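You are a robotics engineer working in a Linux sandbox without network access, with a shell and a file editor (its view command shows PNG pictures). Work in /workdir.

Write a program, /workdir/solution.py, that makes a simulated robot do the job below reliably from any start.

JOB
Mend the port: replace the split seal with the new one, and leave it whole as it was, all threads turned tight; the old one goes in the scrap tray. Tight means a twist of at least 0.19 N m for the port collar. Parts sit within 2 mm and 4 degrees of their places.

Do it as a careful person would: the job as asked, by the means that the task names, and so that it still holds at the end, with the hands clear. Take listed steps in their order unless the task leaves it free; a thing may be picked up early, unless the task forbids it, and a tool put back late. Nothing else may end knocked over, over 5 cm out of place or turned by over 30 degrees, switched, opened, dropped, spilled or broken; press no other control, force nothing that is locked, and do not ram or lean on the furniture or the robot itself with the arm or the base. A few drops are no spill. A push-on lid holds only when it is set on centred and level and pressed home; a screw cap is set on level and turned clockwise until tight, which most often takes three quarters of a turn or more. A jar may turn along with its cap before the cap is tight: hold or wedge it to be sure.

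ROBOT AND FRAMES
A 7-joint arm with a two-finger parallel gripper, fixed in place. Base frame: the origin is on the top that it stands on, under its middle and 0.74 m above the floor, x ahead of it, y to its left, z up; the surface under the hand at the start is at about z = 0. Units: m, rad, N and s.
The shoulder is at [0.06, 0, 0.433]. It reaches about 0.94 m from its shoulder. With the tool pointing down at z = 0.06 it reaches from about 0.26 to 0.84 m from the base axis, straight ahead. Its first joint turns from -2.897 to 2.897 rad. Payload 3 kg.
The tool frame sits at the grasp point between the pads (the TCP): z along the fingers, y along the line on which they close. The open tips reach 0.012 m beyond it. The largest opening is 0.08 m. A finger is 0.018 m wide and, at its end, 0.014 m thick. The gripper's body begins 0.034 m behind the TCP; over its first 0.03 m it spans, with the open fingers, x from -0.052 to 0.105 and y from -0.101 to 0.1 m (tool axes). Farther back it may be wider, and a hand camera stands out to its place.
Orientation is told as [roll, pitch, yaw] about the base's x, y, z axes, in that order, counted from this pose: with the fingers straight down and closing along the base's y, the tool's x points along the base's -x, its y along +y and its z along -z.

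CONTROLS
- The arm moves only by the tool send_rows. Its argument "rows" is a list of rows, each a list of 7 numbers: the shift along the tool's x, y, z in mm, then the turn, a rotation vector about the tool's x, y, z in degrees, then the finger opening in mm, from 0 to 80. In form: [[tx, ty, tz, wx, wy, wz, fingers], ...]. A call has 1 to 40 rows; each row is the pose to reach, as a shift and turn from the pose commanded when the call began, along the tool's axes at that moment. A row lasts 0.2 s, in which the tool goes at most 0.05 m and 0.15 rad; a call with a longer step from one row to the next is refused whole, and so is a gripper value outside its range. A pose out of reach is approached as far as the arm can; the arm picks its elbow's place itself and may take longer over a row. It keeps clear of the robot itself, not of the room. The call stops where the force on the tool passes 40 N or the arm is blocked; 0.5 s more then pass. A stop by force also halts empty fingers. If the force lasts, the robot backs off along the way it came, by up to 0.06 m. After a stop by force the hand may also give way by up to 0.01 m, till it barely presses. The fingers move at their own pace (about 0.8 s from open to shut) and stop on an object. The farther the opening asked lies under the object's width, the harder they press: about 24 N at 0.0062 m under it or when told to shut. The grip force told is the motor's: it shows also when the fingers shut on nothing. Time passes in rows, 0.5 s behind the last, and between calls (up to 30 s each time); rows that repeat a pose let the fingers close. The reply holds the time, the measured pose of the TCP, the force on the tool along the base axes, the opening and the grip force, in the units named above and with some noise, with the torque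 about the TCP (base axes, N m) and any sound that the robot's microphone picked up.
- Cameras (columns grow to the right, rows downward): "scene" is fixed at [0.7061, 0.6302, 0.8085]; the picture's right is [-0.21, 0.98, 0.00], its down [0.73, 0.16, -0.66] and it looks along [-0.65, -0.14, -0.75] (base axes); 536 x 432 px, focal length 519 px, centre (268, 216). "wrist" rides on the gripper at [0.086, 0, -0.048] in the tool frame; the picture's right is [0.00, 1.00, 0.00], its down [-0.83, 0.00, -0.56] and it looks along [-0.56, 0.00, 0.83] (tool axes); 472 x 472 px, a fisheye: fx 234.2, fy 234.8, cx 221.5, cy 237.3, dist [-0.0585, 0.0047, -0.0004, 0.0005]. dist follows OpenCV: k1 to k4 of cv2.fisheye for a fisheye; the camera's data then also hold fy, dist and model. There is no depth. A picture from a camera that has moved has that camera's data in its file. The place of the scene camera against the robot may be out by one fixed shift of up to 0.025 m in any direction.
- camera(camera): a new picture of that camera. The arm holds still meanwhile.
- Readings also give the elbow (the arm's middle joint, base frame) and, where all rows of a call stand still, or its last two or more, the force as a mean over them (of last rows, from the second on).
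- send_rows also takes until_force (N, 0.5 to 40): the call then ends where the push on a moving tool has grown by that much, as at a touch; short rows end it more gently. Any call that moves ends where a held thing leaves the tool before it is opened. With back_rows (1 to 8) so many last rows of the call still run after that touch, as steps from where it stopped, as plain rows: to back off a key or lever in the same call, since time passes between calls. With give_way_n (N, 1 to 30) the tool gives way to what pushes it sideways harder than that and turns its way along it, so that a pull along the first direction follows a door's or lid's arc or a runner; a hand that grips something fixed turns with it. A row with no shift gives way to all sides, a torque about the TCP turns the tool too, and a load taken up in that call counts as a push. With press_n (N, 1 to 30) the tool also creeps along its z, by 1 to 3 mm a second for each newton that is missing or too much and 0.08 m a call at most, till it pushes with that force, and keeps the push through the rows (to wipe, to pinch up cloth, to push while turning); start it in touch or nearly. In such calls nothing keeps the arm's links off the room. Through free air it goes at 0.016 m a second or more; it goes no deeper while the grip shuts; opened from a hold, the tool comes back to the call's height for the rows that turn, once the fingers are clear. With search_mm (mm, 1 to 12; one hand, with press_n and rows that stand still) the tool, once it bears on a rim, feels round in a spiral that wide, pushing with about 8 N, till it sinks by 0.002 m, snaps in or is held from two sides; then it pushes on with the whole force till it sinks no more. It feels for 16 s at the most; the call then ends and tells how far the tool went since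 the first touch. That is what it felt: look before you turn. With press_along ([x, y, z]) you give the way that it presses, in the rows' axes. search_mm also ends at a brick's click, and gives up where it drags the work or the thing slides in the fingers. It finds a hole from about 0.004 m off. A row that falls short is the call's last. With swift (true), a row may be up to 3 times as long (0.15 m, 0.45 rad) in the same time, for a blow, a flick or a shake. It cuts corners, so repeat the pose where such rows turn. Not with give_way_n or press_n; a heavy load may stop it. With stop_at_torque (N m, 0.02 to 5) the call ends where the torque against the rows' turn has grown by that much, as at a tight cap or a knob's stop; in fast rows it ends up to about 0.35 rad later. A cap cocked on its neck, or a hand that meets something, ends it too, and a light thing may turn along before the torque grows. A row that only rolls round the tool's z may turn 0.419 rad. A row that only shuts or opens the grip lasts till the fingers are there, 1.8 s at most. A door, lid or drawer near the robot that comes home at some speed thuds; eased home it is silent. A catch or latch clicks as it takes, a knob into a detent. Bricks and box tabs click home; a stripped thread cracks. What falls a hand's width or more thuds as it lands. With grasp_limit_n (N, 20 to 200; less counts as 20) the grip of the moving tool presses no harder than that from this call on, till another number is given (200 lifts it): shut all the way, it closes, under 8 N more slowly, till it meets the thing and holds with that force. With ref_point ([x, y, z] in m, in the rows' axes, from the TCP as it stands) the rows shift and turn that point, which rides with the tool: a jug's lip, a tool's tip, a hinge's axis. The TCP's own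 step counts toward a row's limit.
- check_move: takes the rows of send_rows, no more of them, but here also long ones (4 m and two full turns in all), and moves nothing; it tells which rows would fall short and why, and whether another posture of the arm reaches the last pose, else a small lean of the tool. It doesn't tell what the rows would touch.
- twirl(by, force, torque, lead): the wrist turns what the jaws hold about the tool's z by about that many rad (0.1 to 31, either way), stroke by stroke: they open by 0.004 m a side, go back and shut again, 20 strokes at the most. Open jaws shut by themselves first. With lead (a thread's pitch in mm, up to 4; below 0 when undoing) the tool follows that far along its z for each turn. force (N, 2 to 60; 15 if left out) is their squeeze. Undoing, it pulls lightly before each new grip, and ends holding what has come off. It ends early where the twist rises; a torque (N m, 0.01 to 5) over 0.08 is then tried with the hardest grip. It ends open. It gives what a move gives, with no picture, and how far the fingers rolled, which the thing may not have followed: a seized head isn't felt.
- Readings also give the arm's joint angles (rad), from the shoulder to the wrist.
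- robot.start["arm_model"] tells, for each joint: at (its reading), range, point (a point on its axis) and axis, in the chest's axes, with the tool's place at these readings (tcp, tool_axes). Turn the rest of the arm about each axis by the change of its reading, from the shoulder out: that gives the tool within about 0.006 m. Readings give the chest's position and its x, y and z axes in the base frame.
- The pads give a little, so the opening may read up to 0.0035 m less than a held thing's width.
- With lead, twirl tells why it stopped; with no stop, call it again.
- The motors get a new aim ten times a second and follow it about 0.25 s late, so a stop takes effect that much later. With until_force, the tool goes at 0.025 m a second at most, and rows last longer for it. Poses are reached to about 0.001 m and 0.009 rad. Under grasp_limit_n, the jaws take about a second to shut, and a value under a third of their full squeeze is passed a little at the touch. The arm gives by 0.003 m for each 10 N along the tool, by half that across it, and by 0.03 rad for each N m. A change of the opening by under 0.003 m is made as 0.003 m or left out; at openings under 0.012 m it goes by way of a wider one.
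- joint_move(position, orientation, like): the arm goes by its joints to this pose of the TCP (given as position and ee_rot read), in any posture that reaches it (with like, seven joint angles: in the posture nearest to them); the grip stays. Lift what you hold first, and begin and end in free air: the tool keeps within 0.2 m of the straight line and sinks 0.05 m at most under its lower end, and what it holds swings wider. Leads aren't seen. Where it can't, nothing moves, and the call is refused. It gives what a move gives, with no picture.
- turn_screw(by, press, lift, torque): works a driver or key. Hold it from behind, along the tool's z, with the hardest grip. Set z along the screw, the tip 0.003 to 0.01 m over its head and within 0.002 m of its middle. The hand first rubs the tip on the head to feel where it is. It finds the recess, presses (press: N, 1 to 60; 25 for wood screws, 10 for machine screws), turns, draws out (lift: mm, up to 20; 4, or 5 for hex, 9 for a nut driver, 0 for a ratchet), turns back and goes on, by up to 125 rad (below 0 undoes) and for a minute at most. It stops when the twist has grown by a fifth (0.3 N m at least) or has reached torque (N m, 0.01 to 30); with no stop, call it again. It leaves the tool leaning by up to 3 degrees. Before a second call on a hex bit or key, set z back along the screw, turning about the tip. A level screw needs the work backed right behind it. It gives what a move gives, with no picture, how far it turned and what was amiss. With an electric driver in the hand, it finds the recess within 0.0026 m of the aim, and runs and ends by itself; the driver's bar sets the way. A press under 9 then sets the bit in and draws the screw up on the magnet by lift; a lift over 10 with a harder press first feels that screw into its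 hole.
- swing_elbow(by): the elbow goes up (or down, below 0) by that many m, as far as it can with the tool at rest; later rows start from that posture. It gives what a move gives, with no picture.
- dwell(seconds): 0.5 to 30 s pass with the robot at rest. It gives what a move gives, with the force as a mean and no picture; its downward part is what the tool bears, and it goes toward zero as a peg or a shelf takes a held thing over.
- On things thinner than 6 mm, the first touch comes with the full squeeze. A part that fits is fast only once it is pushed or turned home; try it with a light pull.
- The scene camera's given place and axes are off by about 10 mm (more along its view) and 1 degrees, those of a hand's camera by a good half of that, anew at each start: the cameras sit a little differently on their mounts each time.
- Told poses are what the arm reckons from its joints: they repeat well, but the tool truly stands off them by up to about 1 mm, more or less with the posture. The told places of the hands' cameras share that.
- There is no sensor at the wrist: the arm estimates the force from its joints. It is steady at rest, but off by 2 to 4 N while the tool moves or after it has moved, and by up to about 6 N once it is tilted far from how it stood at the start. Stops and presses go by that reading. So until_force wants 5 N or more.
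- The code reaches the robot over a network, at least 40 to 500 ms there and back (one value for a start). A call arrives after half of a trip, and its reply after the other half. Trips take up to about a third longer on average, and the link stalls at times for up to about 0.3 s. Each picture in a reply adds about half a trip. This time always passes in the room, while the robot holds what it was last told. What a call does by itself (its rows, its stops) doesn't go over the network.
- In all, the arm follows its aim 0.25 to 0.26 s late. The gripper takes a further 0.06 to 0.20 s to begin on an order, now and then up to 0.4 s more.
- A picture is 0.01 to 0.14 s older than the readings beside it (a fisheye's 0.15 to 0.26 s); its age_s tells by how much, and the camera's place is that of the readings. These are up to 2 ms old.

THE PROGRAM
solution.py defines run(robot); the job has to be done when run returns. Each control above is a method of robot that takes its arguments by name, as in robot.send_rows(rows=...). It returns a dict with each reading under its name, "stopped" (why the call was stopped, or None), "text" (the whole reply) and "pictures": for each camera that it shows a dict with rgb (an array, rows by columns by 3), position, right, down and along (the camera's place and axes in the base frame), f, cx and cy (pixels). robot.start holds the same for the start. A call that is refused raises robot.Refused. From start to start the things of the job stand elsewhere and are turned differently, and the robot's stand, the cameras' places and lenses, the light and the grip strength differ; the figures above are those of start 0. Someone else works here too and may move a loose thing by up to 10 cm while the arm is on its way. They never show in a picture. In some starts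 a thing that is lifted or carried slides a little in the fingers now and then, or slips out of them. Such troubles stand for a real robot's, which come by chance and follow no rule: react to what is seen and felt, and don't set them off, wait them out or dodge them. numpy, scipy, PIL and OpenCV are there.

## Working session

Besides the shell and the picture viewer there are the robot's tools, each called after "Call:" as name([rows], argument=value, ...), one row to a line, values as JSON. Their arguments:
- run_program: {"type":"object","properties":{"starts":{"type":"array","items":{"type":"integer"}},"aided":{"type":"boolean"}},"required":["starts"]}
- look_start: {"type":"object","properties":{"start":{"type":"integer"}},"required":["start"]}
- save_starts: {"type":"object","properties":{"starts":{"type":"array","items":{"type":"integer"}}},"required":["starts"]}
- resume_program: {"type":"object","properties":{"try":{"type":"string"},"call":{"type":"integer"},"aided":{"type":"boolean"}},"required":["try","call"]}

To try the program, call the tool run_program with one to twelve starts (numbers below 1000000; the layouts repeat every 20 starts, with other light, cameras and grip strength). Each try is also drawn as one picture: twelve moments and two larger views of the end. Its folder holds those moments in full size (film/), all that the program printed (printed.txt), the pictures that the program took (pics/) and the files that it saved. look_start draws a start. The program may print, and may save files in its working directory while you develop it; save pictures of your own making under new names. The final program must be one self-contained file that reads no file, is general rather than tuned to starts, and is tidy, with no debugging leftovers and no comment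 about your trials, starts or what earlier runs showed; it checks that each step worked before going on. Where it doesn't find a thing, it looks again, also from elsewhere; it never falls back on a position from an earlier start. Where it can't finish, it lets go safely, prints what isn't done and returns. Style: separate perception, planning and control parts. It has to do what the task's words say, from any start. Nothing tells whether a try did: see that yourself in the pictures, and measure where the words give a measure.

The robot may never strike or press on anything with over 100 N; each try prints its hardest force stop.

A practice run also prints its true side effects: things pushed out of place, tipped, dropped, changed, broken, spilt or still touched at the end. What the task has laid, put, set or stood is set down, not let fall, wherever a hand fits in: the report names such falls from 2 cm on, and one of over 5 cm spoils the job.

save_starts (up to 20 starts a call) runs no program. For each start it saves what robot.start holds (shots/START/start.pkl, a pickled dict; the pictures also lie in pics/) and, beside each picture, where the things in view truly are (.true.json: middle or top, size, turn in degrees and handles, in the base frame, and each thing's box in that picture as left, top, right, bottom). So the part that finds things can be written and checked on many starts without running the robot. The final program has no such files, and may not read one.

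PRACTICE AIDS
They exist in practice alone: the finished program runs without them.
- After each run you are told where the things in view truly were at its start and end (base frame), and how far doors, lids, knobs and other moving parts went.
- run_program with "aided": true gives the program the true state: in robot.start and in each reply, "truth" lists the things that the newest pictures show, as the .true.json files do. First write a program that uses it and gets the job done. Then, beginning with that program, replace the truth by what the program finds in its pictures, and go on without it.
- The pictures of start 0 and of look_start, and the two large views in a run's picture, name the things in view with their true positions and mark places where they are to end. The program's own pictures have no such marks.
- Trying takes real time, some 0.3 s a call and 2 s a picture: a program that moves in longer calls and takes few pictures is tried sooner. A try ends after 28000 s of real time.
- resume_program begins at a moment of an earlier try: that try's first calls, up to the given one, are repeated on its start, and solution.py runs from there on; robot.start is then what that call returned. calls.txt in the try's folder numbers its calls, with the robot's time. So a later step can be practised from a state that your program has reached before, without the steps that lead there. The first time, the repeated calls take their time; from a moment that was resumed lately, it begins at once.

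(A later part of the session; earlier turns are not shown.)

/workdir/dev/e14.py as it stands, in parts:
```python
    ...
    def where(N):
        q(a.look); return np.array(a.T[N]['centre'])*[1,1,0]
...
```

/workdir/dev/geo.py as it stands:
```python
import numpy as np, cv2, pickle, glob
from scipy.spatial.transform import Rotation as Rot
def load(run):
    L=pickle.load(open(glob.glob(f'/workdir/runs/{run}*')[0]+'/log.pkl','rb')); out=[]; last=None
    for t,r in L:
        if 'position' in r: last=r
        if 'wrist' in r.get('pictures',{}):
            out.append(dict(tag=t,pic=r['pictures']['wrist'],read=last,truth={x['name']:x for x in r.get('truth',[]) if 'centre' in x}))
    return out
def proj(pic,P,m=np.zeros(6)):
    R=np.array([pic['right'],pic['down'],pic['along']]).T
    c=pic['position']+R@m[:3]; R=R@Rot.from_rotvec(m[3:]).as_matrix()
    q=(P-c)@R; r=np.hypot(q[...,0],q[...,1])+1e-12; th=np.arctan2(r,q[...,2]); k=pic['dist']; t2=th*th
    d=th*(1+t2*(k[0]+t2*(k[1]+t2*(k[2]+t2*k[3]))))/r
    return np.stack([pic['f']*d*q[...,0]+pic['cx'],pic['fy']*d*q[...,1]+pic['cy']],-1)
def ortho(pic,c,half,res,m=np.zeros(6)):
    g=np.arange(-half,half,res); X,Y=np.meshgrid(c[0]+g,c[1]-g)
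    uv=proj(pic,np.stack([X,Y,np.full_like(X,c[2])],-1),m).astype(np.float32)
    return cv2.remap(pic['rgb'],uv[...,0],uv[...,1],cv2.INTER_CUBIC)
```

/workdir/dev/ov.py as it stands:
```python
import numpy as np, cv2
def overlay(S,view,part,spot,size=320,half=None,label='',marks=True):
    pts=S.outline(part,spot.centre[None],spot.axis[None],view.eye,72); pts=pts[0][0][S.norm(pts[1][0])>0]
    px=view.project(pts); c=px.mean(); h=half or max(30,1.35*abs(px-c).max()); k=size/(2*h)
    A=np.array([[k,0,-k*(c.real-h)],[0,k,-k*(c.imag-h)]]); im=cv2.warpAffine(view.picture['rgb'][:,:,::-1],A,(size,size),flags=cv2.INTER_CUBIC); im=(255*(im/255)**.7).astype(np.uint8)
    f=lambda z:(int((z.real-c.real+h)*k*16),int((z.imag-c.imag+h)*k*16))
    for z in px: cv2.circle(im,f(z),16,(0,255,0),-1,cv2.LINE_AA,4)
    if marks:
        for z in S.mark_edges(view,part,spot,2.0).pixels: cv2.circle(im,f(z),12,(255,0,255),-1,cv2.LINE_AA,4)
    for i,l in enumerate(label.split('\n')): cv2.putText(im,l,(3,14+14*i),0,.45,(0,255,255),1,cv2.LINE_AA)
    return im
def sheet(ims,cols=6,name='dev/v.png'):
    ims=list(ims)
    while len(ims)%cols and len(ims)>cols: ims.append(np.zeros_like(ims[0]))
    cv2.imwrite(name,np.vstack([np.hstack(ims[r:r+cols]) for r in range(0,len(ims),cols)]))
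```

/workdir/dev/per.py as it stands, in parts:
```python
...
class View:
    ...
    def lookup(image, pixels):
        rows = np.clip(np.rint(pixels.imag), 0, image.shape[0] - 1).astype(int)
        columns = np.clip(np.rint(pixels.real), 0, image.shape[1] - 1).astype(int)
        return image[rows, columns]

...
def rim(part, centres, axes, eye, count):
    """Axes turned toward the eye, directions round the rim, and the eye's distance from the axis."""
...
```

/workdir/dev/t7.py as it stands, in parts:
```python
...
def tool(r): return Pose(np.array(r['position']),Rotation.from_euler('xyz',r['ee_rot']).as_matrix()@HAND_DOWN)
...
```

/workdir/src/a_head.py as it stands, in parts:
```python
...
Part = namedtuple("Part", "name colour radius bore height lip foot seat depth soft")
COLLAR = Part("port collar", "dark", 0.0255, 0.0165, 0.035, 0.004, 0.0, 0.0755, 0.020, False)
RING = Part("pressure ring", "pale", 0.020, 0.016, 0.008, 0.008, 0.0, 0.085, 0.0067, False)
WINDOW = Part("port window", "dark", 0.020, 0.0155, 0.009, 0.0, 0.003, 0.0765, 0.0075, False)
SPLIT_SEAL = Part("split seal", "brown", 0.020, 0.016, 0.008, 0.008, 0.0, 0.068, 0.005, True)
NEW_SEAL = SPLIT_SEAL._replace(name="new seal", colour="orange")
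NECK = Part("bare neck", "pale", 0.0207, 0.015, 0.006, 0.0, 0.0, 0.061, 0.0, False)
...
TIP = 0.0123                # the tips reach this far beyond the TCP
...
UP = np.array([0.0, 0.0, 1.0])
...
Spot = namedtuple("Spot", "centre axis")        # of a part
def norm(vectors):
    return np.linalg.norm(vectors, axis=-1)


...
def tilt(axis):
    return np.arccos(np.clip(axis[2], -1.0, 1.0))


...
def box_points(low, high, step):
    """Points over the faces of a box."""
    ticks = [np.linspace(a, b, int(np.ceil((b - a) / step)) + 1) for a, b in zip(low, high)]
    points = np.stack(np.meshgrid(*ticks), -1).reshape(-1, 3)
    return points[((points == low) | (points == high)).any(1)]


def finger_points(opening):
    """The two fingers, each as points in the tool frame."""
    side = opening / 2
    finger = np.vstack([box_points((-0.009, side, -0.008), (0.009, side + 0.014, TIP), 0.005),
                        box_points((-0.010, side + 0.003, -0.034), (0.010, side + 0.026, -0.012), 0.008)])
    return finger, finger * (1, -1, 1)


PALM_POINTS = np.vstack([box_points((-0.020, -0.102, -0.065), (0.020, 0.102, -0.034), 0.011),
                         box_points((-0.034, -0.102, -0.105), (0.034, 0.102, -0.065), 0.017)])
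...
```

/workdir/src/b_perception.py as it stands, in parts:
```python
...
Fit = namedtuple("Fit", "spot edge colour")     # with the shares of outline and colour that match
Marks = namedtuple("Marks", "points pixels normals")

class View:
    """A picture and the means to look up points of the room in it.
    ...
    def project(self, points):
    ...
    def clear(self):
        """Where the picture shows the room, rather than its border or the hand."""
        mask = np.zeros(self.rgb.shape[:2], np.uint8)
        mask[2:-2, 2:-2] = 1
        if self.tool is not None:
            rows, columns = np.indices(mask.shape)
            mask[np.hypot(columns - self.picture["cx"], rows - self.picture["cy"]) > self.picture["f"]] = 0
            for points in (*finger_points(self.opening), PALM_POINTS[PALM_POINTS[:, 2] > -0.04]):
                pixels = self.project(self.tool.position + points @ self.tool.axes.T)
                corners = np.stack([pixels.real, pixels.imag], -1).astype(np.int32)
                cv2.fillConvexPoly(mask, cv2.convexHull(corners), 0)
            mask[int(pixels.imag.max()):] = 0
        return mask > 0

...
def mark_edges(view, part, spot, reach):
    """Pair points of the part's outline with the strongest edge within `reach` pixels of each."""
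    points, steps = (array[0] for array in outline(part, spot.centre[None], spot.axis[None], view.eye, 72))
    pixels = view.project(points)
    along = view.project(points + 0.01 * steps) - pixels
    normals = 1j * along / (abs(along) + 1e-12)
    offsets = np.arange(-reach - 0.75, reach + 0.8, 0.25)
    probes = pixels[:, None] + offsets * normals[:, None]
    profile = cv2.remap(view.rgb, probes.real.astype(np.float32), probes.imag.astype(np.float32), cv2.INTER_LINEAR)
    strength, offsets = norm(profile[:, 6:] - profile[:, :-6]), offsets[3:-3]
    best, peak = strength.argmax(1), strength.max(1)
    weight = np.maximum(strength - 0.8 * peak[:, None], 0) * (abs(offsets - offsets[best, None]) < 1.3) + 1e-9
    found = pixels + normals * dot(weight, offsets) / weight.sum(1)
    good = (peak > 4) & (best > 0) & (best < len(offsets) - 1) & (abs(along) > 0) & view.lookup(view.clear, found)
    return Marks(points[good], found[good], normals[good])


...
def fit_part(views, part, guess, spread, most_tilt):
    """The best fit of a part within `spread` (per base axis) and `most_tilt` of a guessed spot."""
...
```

View /workdir/dev/v.png

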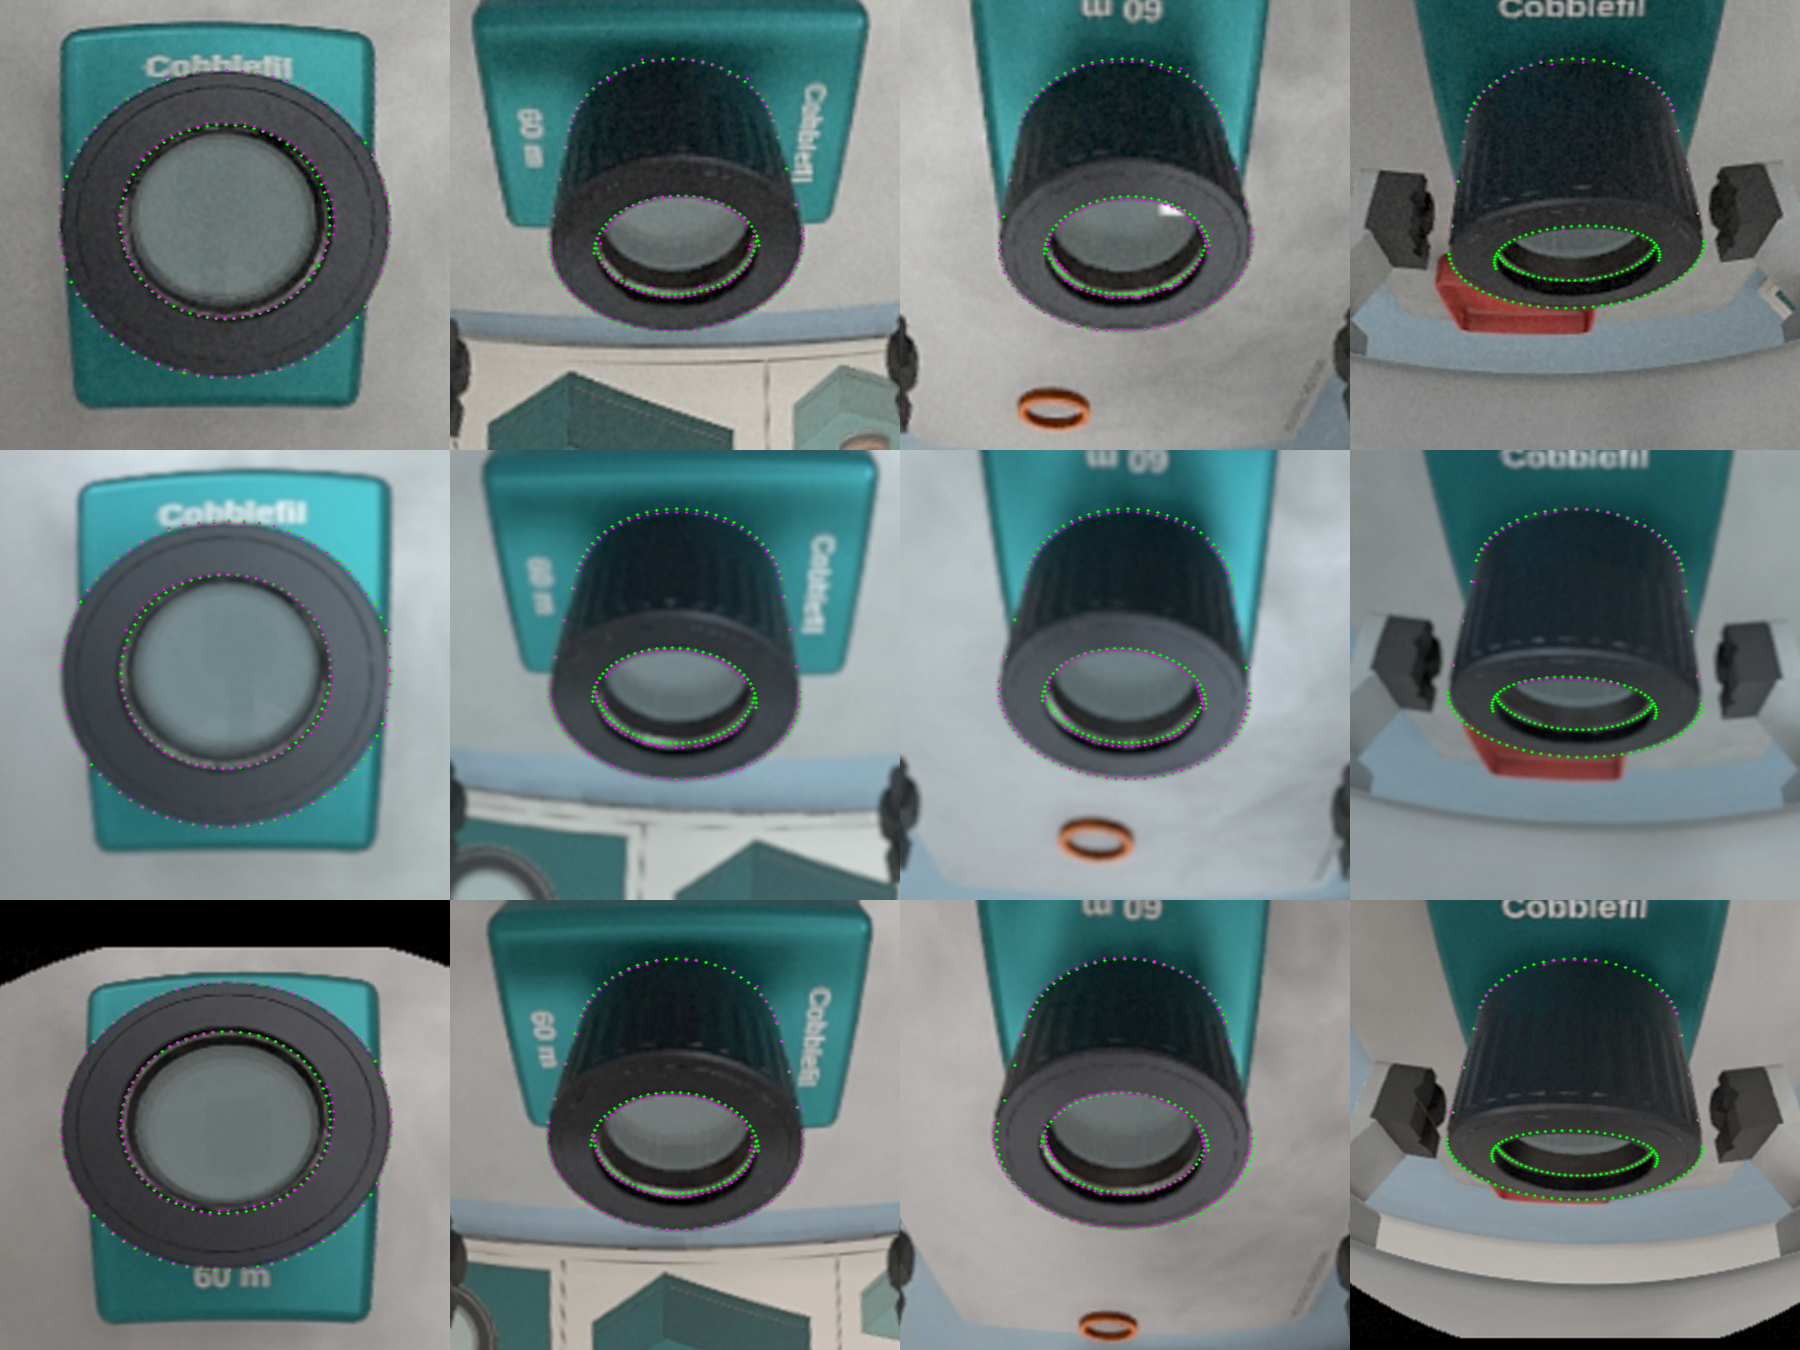

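```bash
cd /workdir; python3 - <<'E'
import re
p='src/b_perception.py'; s=open(p).read()
s=s.replace('''            for points in (*finger_points(self.opening), PALM_POINTS[PALM_POINTS[:, 2] > -0.04]):
                pixels = self.project(self.tool.position + points @ self.tool.axes.T)
                corners = np.stack([pixels.real, pixels.imag], -1).astype(np.int32)
                cv2.fillConvexPoly(mask, cv2.convexHull(corners), 0)
            mask[int(pixels.imag.max()):] = 0
''','''            for points in hand_pieces(self.opening):
                pixels = self.project(self.tool.position + points @ self.tool.axes.T)
                corners = np.stack([pixels.real, pixels.imag], -1).astype(np.int32)
                cv2.fillConvexPoly(mask, cv2.convexHull(corners), 0)
''')
s=s.replace('Marks = namedtuple("Marks", "points pixels normals")','Marks = namedtuple("Marks", "points pixels normals")   # the normals\' lengths are weights')
s=s.replace('''    return Marks(points[good], found[good], normals[good])''','''    trust = np.where(norm(np.cross(points - spot.centre, spot.axis)) > part.bore + 0.001, 1.0, 0.3)
    return Marks(points[good], found[good], (trust * normals)[good])''')
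open(p,'w').write(s)
p='src/a_head.py'; s=open(p).read()
i=s.index('def finger_points')
s=s[:i]+'''def hand_pieces(opening):
    """The fingers and the palm, piece by piece, as points in the tool frame."""
    side = opening / 2
    finger = [box_points((-0.009, side, -0.008), (0.009, side + 0.014, TIP), 0.005),
              box_points((-0.010, side + 0.003, -0.034), (0.010, side + 0.026, -0.010), 0.008)]
    palm = [box_points((-0.019, y, -0.065), (0.019, y + 0.034, -0.034), 0.012)
            for y in np.linspace(-0.102, 0.068, 6)]
    return finger + [piece * (1, -1, 1) for piece in finger] + palm


# The rest of the hand: the palm's back, the boxes on either side of it and the wrist.
HAND_BACK = np.vstack([box_points((-0.034, -0.102, -0.105), (0.034, 0.102, -0.065), 0.017),
                       box_points((-0.053, -0.021, -0.100), (-0.020, 0.021, -0.044), 0.011),
                       box_points((0.020, -0.021, -0.100), (0.106, 0.021, -0.047), 0.011),
                       box_points((-0.060, -0.060, -0.260), (0.060, 0.060, -0.105), 0.030)])


'''
s=s.replace('"dark", 0.0255, 0.0165','"dark", 0.0253, 0.0165')
open(p,'w').write(s)
E
cat src/a_head.py src/b_perception.py > dev/per.py; python3 dev/t7.py | tail -6 | grep -v Patch
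cat > dev/t9.py <<'E'
import sys,time; sys.path.insert(0,'dev')
from t7 import *
import per
from ov import *
P={'port collar':COLLAR,'silver pressure ring':RING,'port window':WINDOW,'split seal':SPLIT_SEAL,'new seal':NEW_SEAL,'spigot':NECK}
ims=[]
for run in sys.argv[1:]:
    L=load(run); m,g=pickle.load(open('dev/cal_%s.pkl'%run,'rb')); print(run)
    V=[View(d['pic'],m,g,tool(d['read']),d['read']['finger_gap']) for d in L]
    for i in range(len(L)-1):
        a,b=L[i]['tag'],L[i+1]['tag']
        if ':' not in a: continue
        k,n=a.split(':'); part=P[n]; T=L[i]['truth'].get(n) or L[i+1]['truth'].get(n)
        if n=='spigot': T=dict(centre=[*L[i]['truth']['teal dive housing']['centre'][:2],.061],tilt=0)
        if T is None: continue
        c=np.array(T['centre'],float)
        if (a==b and k=='stack') or {a,b}=={'over:'+n,'near:'+n}: vs=V[i:i+2]; sp,mt=0.012,1.2
        elif k in('held','grip'): vs=V[i:i+1]; sp,mt=0.004,0.3
        else: continue
        t=time.time(); f=fit_part(vs,part,Spot(c+np.array([.3,-.3,.2])*sp,UP),sp,mt)
        s='%d %s err %s tilt %.1f/%s edge %.2f col %.2f'%(i,a[:14],(f.spot.centre-c)*1e3,np.degrees(tilt(f.spot.axis)),T['tilt'],f.edge,f.colour); print(s,'%.1fs'%(time.time()-t))
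        ims.append(overlay(per,vs[-1],part,f.spot,240,label='%d %s'%(i,a)))
sheet(ims[:64],8)
E
python3 dev/t9.py 019_start6 019_start8
```

```text
[-4.19 -2.45 -7.42] [0.48 0.81 0.64] [520.25 190.16  75.5 ] 0.21078663183308788 1.43353271484375 [0.52, 0.19, 0.076]
[ 4.95 -4.54 -9.49] [-0.47  0.36 -0.39] [519.11 240.45  75.5 ] 0.24896320352365436 1.2344515323638916 [0.52, 0.24, 0.076]
[ 3.31  2.24 12.45] [-0.54  0.11  0.06] [519.02 189.75  75.5 ] 0.25536546915078756 1.4754860401153564 [0.52, 0.19, 0.076]
019_start6
12 held:port coll err [0.45 0.15 0.07] tilt 1.1/0 edge 0.73 col 1.00 0.1s
13 held:port coll err [ 0.25  0.41 -0.05] tilt 1.0/0 edge 0.73 col 1.00 0.2s
14 near:port coll err [-0.38  0.31 -1.27] tilt 1.6/0 edge 0.65 col 1.00 0.4s
16 stack:silver p err [-0.44  0.69 -0.62] tilt 1.5/0 edge 0.71 col 0.99 0.3s
18 grip:silver pr err [ 1.6   0.69 -1.21] tilt 0.9/0 edge 0.68 col 0.88 0.1s
19 held:silver pr err [ 1.1   0.35 -0.89] tilt 0.5/0 edge 0.68 col 0.95 0.1s
20 held:silver pr err [ 0.62  0.43 -0.28] tilt 0.5/0 edge 0.43 col 0.91 0.1s
21 near:silver pr err [-1.21  0.43 -0.45] tilt 2.4/0 edge 0.43 col 1.00 0.3s
23 stack:port win err [-0.48  0.01 -0.15] tilt 1.8/0 edge 0.70 col 1.00 0.3s
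25 grip:port wind err [ 1.15 -0.22 -1.2 ] tilt 0.7/0 edge 0.69 col 1.00 0.1s
26 held:port wind err [ 0.92  0.92 -1.14] tilt 0.7/0 edge 0.68 col 1.00 0.1s
27 held:port wind err [ 1.09 -0.31 -0.88] tilt 0.3/0 edge 0.72 col 1.00 0.1s
28 near:port wind err [-0.51  0.82  0.18] tilt 1.0/0 edge 0.68 col 1.00 0.4s
30 stack:split se err [-1.46  0.27 -0.85] tilt 2.5/0 edge 0.60 col 1.00 0.4s
32 grip:split sea err [-1.39  0.76  0.03] tilt 1.8/0 edge 0.67 col 0.97 0.1s
33 held:split sea err [ 1.32 -0.78 -1.55] tilt 0.5/0 edge 0.52 col 0.95 0.1s
34 held:split sea err [ 1.61 -0.03 -1.19] tilt 0.2/0 edge 0.69 col 0.97 0.1s
35 near:split sea err [-0.88  0.82  0.65] tilt 0.9/0 edge 0.54 col 1.00 0.4s
37 stack:spigot err [-1.66  0.3   1.4 ] tilt 25.9/0 edge 0.47 col 0.57 0.4s
39 over:new seal err [-0.85  0.32  0.09] tilt 2.7/0 edge 0.64 col 1.00 0.4s
41 grip:new seal err [ 2.22 -0.25 -1.79] tilt 1.3/0 edge 0.72 col 1.00 0.1s
42 held:new seal err [ 1.46 -0.4  -1.59] tilt 1.1/0 edge 0.68 col 1.00 0.1s
43 held:new seal err [ 5.74 -2.23 -5.44] tilt 3.2/0 edge 0.59 col 0.95 0.2s
44 held:new seal err [ 0.93 -0.65 -1.35] tilt 0.7/0 edge 0.68 col 0.97 0.2s
45 stack:new seal err [-0.35  0.21 -0.55] tilt 1.8/0 edge 0.79 col 1.00 0.4s
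46 stack:new seal err [-0.82  0.17  0.12] tilt 2.5/1 edge 0.80 col 1.00 0.5s
48 over:port wind err [-0.36  0.9  -0.05] tilt 1.1/0 edge 0.68 col 1.00 0.4s
50 grip:port wind err [ 1.47  0.18 -0.65] tilt 0.9/0 edge 0.64 col 1.00 0.1s
51 held:port wind err [ 1.64 -0.1  -0.53] tilt 0.2/0 edge 0.69 col 1.00 0.1s
52 held:port wind err [ 1.77  0.39 -0.97] tilt 0.8/0 edge 0.65 col 1.00 0.1s
53 held:port wind err [ 0.78  0.3  -0.6 ] tilt 0.8/0 edge 0.69 col 1.00 0.1s
54 held:port wind err [ 0.84  0.41 -1.13] tilt 0.6/0 edge 0.66 col 1.00 0.1s
56 over:silver pr err [-1.36  0.36 -0.14] tilt 1.6/0 edge 0.43 col 1.00 0.4s
58 grip:silver pr err [ 0.2   0.32 -0.62] tilt 0.9/0 edge 0.55 col 0.57 0.1s
59 held:silver pr err [ 1.57  0.02 -1.11] tilt 0.6/0 edge 0.56 col 0.91 0.1s
60 held:silver pr err [ 0.59  0.28 -0.75] tilt 1.1/0 edge 0.52 col 0.83 0.1s
61 held:silver pr err [ 0.85  0.3  -0.25] tilt 0.3/0 edge 0.62 col 0.88 0.1s
62 held:silver pr err [ 1.15  0.27 -0.8 ] tilt 0.3/0 edge 0.70 col 0.86 0.1s
64 over:port coll err [-0.71  0.24 -0.33] tilt 0.6/0 edge 0.63 col 1.00 0.4s
66 grip:port coll err [ 0.12  0.48 -0.66] tilt 0.8/0 edge 0.77 col 1.00 0.1s
67 held:port coll err [ 0.02  0.46 -0.2 ] tilt 0.9/0 edge 0.72 col 1.00 0.1s
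68 held:port coll err [ 0.49  0.4  -0.5 ] tilt 0.9/0 edge 0.72 col 1.00 0.1s
69 held:port coll err [ 0.56  0.85 -0.32] tilt 0.9/0 edge 0.74 col 1.00 0.1s
70 held:port coll err [-0.29  0.21 -0.01] tilt 0.8/0 edge 0.73 col 1.00 0.1s
019_start8
12 held:port coll err [-0.36 -0.26  0.22] tilt 0.5/0 edge 0.68 col 1.00 0.1s
13 held:port coll err [-0.69 -0.02 -0.32] tilt 0.5/0 edge 0.74 col 1.00 0.1s
14 near:port coll err [-0.97  0.02 -0.79] tilt 0.7/0 edge 0.66 col 1.00 0.5s
16 stack:silver p err [-1.01 -0.72 -1.44] tilt 1.6/0 edge 0.68 col 1.00 0.4s
18 grip:silver pr err [ 0.4   0.04 -0.42] tilt 0.4/0 edge 0.65 col 0.93 0.1s
19 held:silver pr err [ 0.49  0.18 -0.25] tilt 0.1/0 edge 0.59 col 0.97 0.1s
20 held:silver pr err [0.26 0.13 0.18] tilt 0.4/0 edge 0.50 col 0.90 0.1s
21 near:silver pr err [-0.78  0.29 -0.47] tilt 3.3/0 edge 0.47 col 1.00 0.4s
23 stack:port win err [-1.02  0.14  0.13] tilt 1.5/0 edge 0.64 col 1.00 0.4s
25 grip:port wind err [-0.6   0.09 -0.24] tilt 0.6/0 edge 0.63 col 0.63 0.1s
26 held:port wind err [-0.49  0.   -0.24] tilt 0.6/0 edge 0.67 col 0.59 0.1s
27 held:port wind err [-1.05  1.17  0.12] tilt 0.8/0 edge 0.74 col 0.76 0.1s
28 near:port wind err [-1.07  0.16  0.53] tilt 0.2/0 edge 0.66 col 0.84 0.3s
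30 stack:split se err [-1.2   0.58 -0.47] tilt 2.9/0 edge 0.53 col 1.00 0.3s
32 grip:split sea err [-1.41  0.23  0.  ] tilt 0.9/0 edge 0.68 col 0.97 0.1s
33 held:split sea err [ 0.23 -0.78 -0.89] tilt 0.7/0 edge 0.54 col 1.00 0.1s
34 held:split sea err [ 0.82 -1.36 -1.07] tilt 0.6/0 edge 0.58 col 1.00 0.1s
35 near:split sea err [-1.24  0.69  0.65] tilt 0.8/0 edge 0.48 col 1.00 0.3s
37 stack:spigot err [-0.53 -0.26 -1.38] tilt 5.6/0 edge 0.47 col 0.62 0.3s
39 over:new seal err [-0.69 -0.26  0.28] tilt 2.1/0 edge 0.65 col 1.00 0.3s
41 grip:new seal err [ 1.16 -0.47 -0.52] tilt 0.6/0 edge 0.69 col 0.97 0.1s
42 held:new seal err [ 0.97 -1.14 -0.69] tilt 1.0/0 edge 0.68 col 0.97 0.1s
43 held:new seal err [-1.87 -0.69 -0.82] tilt 24.6/34 edge 0.73 col 1.00 0.1s
44 held:new seal err [-0.73  0.16 -0.47] tilt 27.3/26 edge 0.79 col 1.00 0.1s
45 stack:new seal err [-0.66 -0.99 -1.02] tilt 34.4/33 edge 0.72 col 1.00 0.4s
46 stack:new seal err [-1.12 -0.01 -0.07] tilt 34.4/33 edge 0.74 col 1.00 0.4s
48 over:port wind err [-0.96 -0.15  0.53] tilt 1.7/0 edge 0.31 col 0.75 0.4s
50 grip:port wind err [ 0.05 -3.52  6.5 ] tilt 7.5/0 edge 0.25 col 0.32 0.1s
51 held:port wind err [-0.23 -0.4   0.06] tilt 0.4/0 edge 0.70 col 0.57 0.1s
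52 held:port wind err [-0.19 -0.06 -0.3 ] tilt 0.3/0 edge 0.69 col 0.59 0.1s
53 held:port wind err [ 0.44 -0.49 -0.28] tilt 0.2/0 edge 0.71 col 0.59 0.1s
54 held:port wind err [ 0.23 -0.05  0.06] tilt 0.8/0 edge 0.60 col 0.59 0.1s
56 over:silver pr err [-0.69  0.22 -0.41] tilt 3.4/0 edge 0.46 col 1.00 0.3s
58 grip:silver pr err [ 5.67 -1.58 -3.85] tilt 3.2/0 edge 0.55 col 0.70 0.1s
59 held:silver pr err [-0.05  0.1  -0.82] tilt 0.4/0 edge 0.57 col 0.95 0.1s
60 held:silver pr err [ 0.42 -0.2  -0.79] tilt 0.3/0 edge 0.61 col 1.00 0.1s
61 held:silver pr err [0.05 0.25 0.14] tilt 0.0/0 edge 0.60 col 0.97 0.1s
62 held:silver pr err [ 0.54 -0.09  0.01] tilt 0.9/1 edge 0.63 col 1.00 0.1s
64 over:port coll err [-1.    0.   -0.39] tilt 0.4/0 edge 0.63 col 1.00 0.3s
66 grip:port coll err [-0.97  0.38 -0.22] tilt 0.5/0 edge 0.72 col 1.00 0.1s
67 held:port coll err [-1.1  -0.06 -0.15] tilt 0.4/0 edge 0.70 col 1.00 0.1s
68 held:port coll err [-0.56 -0.09 -0.04] tilt 0.4/0 edge 0.66 col 1.00 0.1s
69 held:port coll err [-0.92 -0.19  0.26] tilt 0.4/0 edge 0.62 col 1.00 0.1s
70 held:port coll err [-1.24 -0.42  0.17] tilt 0.4/0 edge 0.72 col 1.00 0.1s
```

View /workdir/dev/v.png

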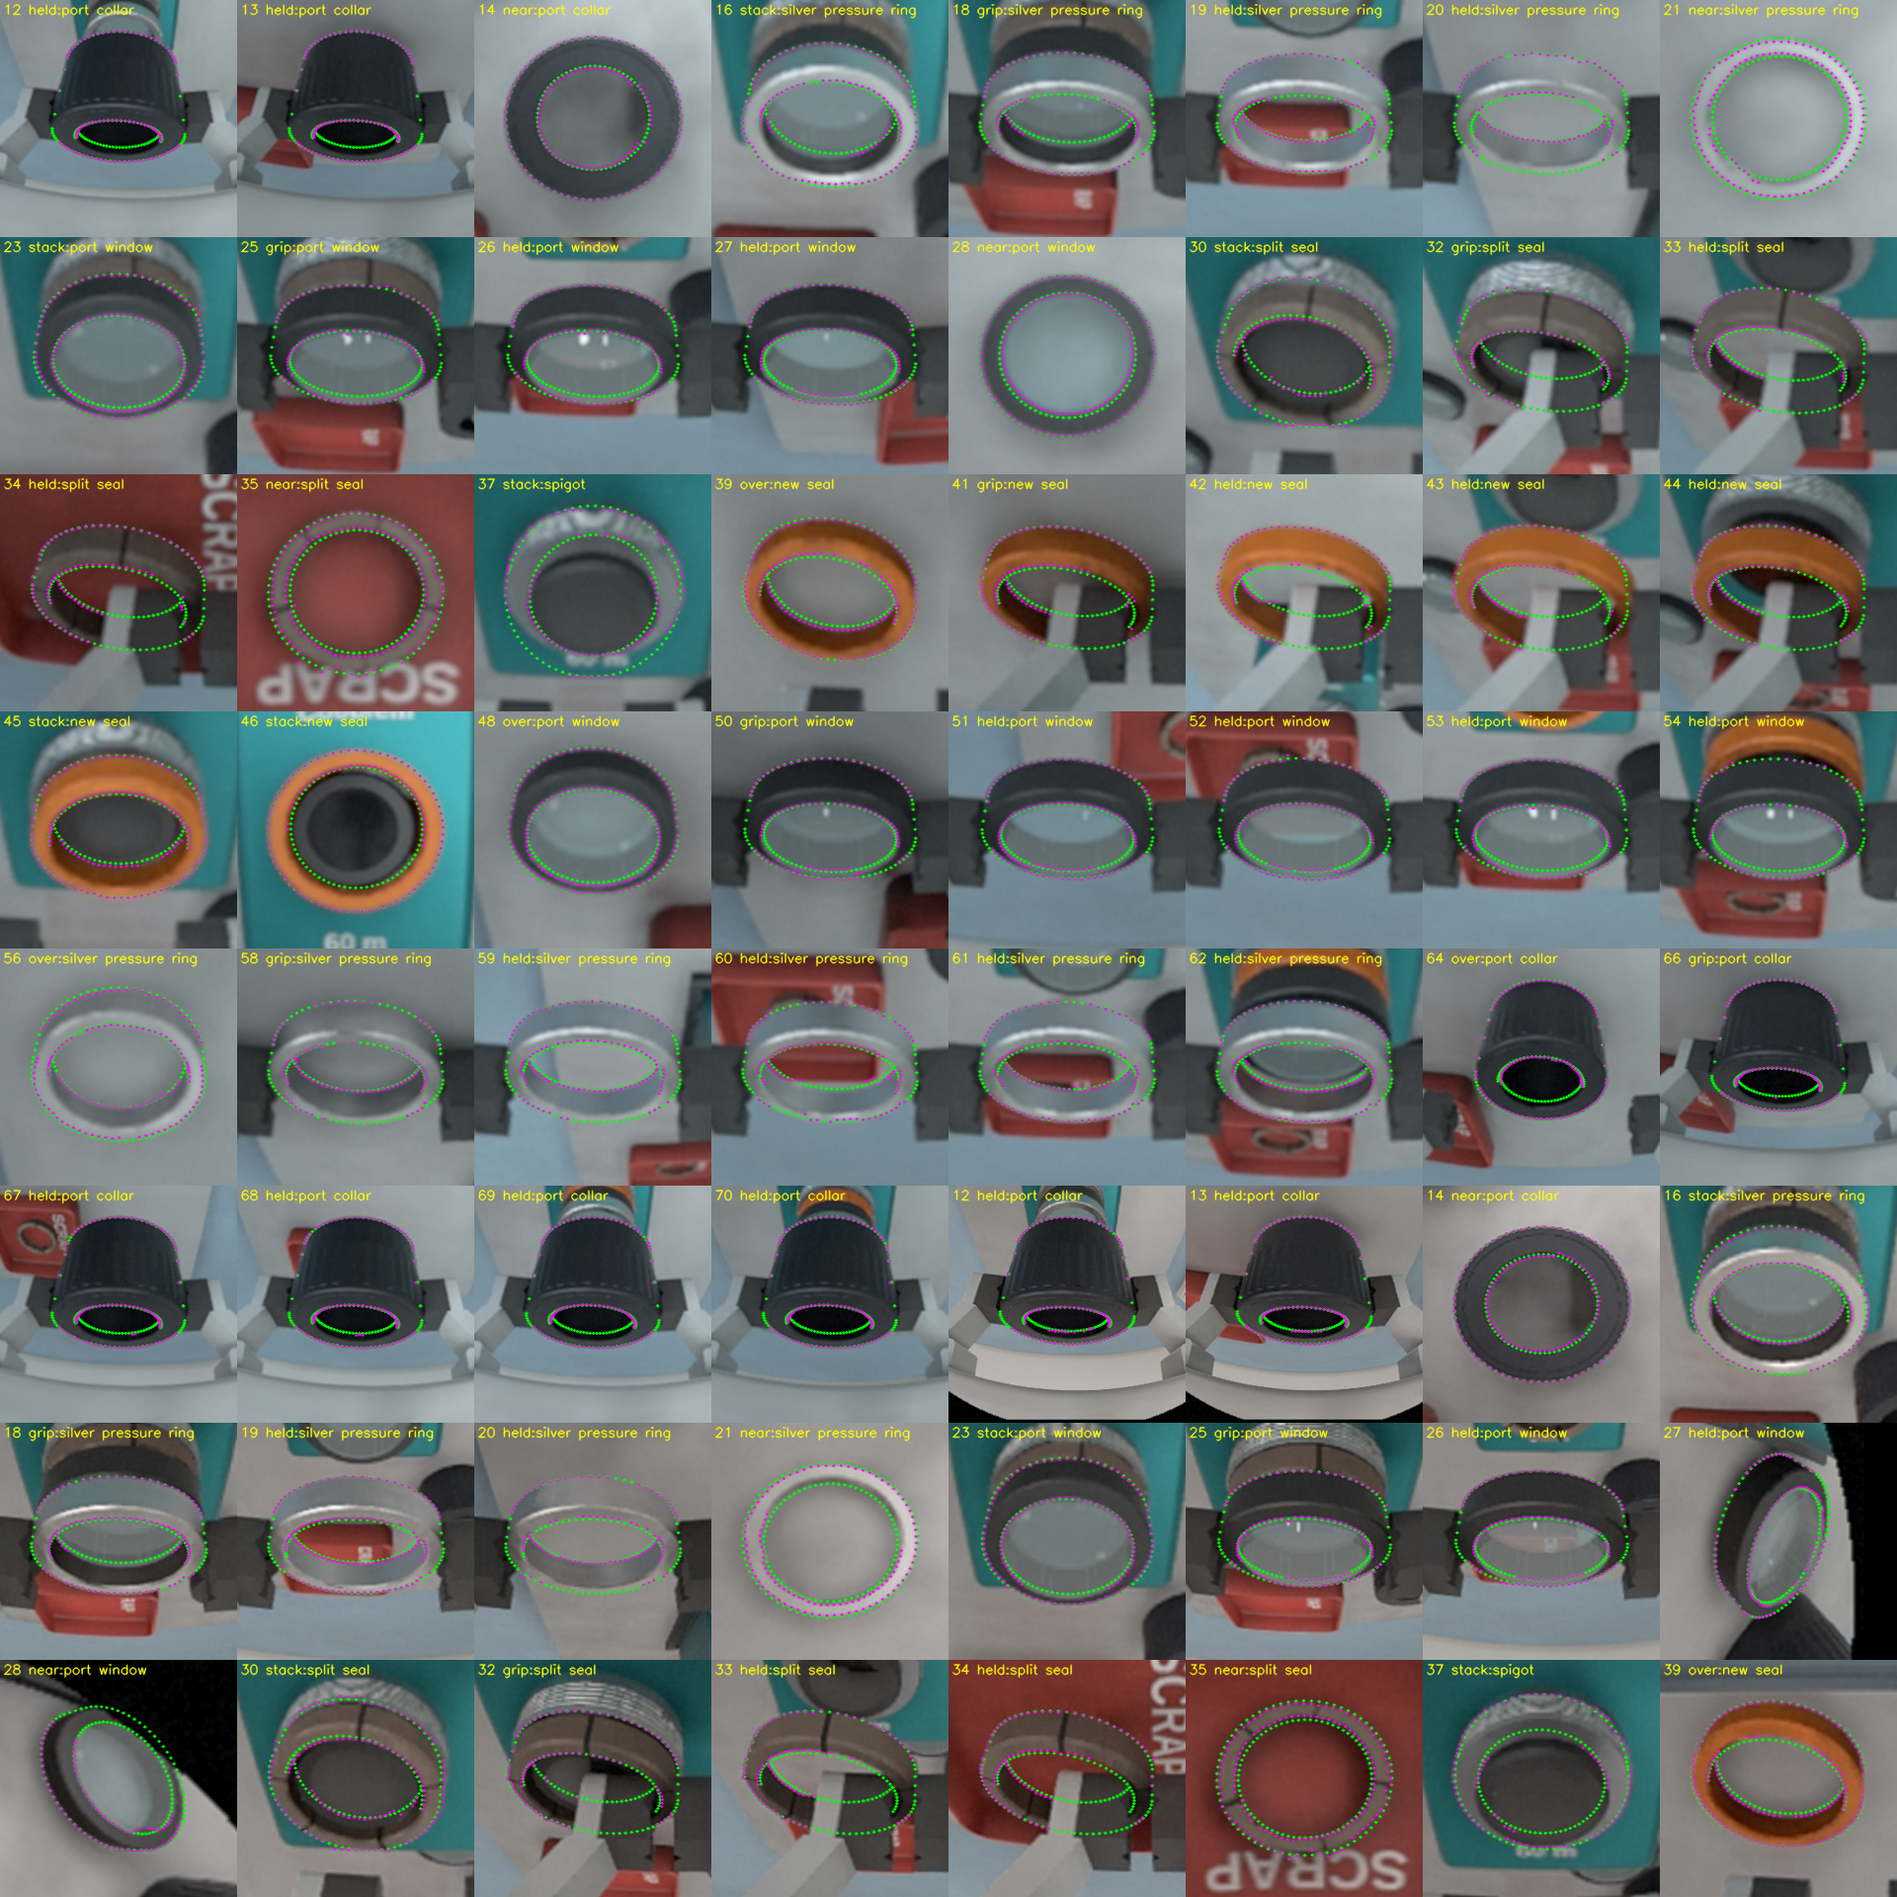

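```bash
cd /workdir; python3 - <<'E'
import sys; sys.path.insert(0,'dev')
from t7 import *
from ov import *
import per
run='019_start8'; L=load(run); m,g=pickle.load(open('dev/cal_%s.pkl'%run,'rb'))
V=[View(d['pic'],m,g,tool(d['read']),d['read']['finger_gap']) for d in L]
ims=[]
for i in (26,27,28,29,48,49,50,51):
    c=np.array(L[i]['truth']['port window']['centre']); print(i,c,L[i]['read']['position'])
    ims.append(overlay(per,V[i],WINDOW,Spot(c,UP),400,half=70))
    ax,rad,_=rim(WINDOW,c[None],UP[None],V[i].eye,8); pts=c+UP*.0035+rad[0,:8]*.018
    print((V[i].lookup(V[i].tones,V[i].project(pts))-g).T[[0,1]])
sheet(ims,4,'dev/z.png')
E
```

```text
26 [0.52 0.19 0.13] [0.5198, 0.1903, 0.1349]
[[-1.43 -1.61 -1.36 -0.4  -0.38 -1.33 -1.57 -1.47]
 [ 0.02  0.01 -0.01 -0.04 -0.08 -0.03  0.03  0.02]]
27 [0.6  0.22 0.01] [0.6396, 0.1049, 0.0489]
[[-1.49 -1.27 -1.15 -0.53 -0.54 -0.49 -1.2  -1.2 ]
 [ 0.01  0.01 -0.   -0.1  -0.06 -0.08  0.01 -0.01]]
28 [0.6  0.22 0.01] [0.6396, 0.1049, 0.0655]
[[-1.24 -1.14 -1.1  -0.51 -0.42 -0.5  -1.1  -1.08]
 [ 0.01  0.01  0.   -0.1  -0.06 -0.05  0.01 -0.  ]]
29 [0.6  0.22 0.01] [0.7256, 0.104, 0.1349]
[[-1.07 -1.05 -1.01 -0.75 -1.27 -1.26 -1.03 -0.95]
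 [ 0.01  0.02 -0.   -0.05 -0.07 -0.07 -0.   -0.01]]
48 [0.6  0.22 0.01] [0.7264, 0.1048, 0.1342]
[[-1.26 -1.11 -1.02 -0.81 -1.27 -1.86 -1.06 -0.96]
 [ 0.02  0.   -0.01 -0.04 -0.07 -0.08 -0.   -0.01]]
49 [0.6  0.22 0.01] [0.5958, 0.216, 0.065]
[[-1.12 -1.2  -1.4  -1.09 -1.19 -1.37 -1.4  -1.16]
 [-1.14 -1.1  -0.01 -0.05 -0.05  0.   -0.01 -1.11]]
50 [0.6  0.22 0.01] [0.596, 0.2155, 0.0203]
[[-2.7  -2.54 -2.55 -2.47 -2.48 -2.76 -2.79 -2.63]
 [-0.28 -0.47 -0.46 -0.49 -0.49 -0.08 -0.14 -0.27]]
51 [0.6  0.22 0.13] [0.596, 0.2158, 0.1344]
[[-1.3  -1.47 -0.76 -0.36 -0.3  -1.05 -1.46 -1.28]
 [-0.   -0.01 -0.06 -0.07 -0.08 -0.03  0.01  0.01]]
```

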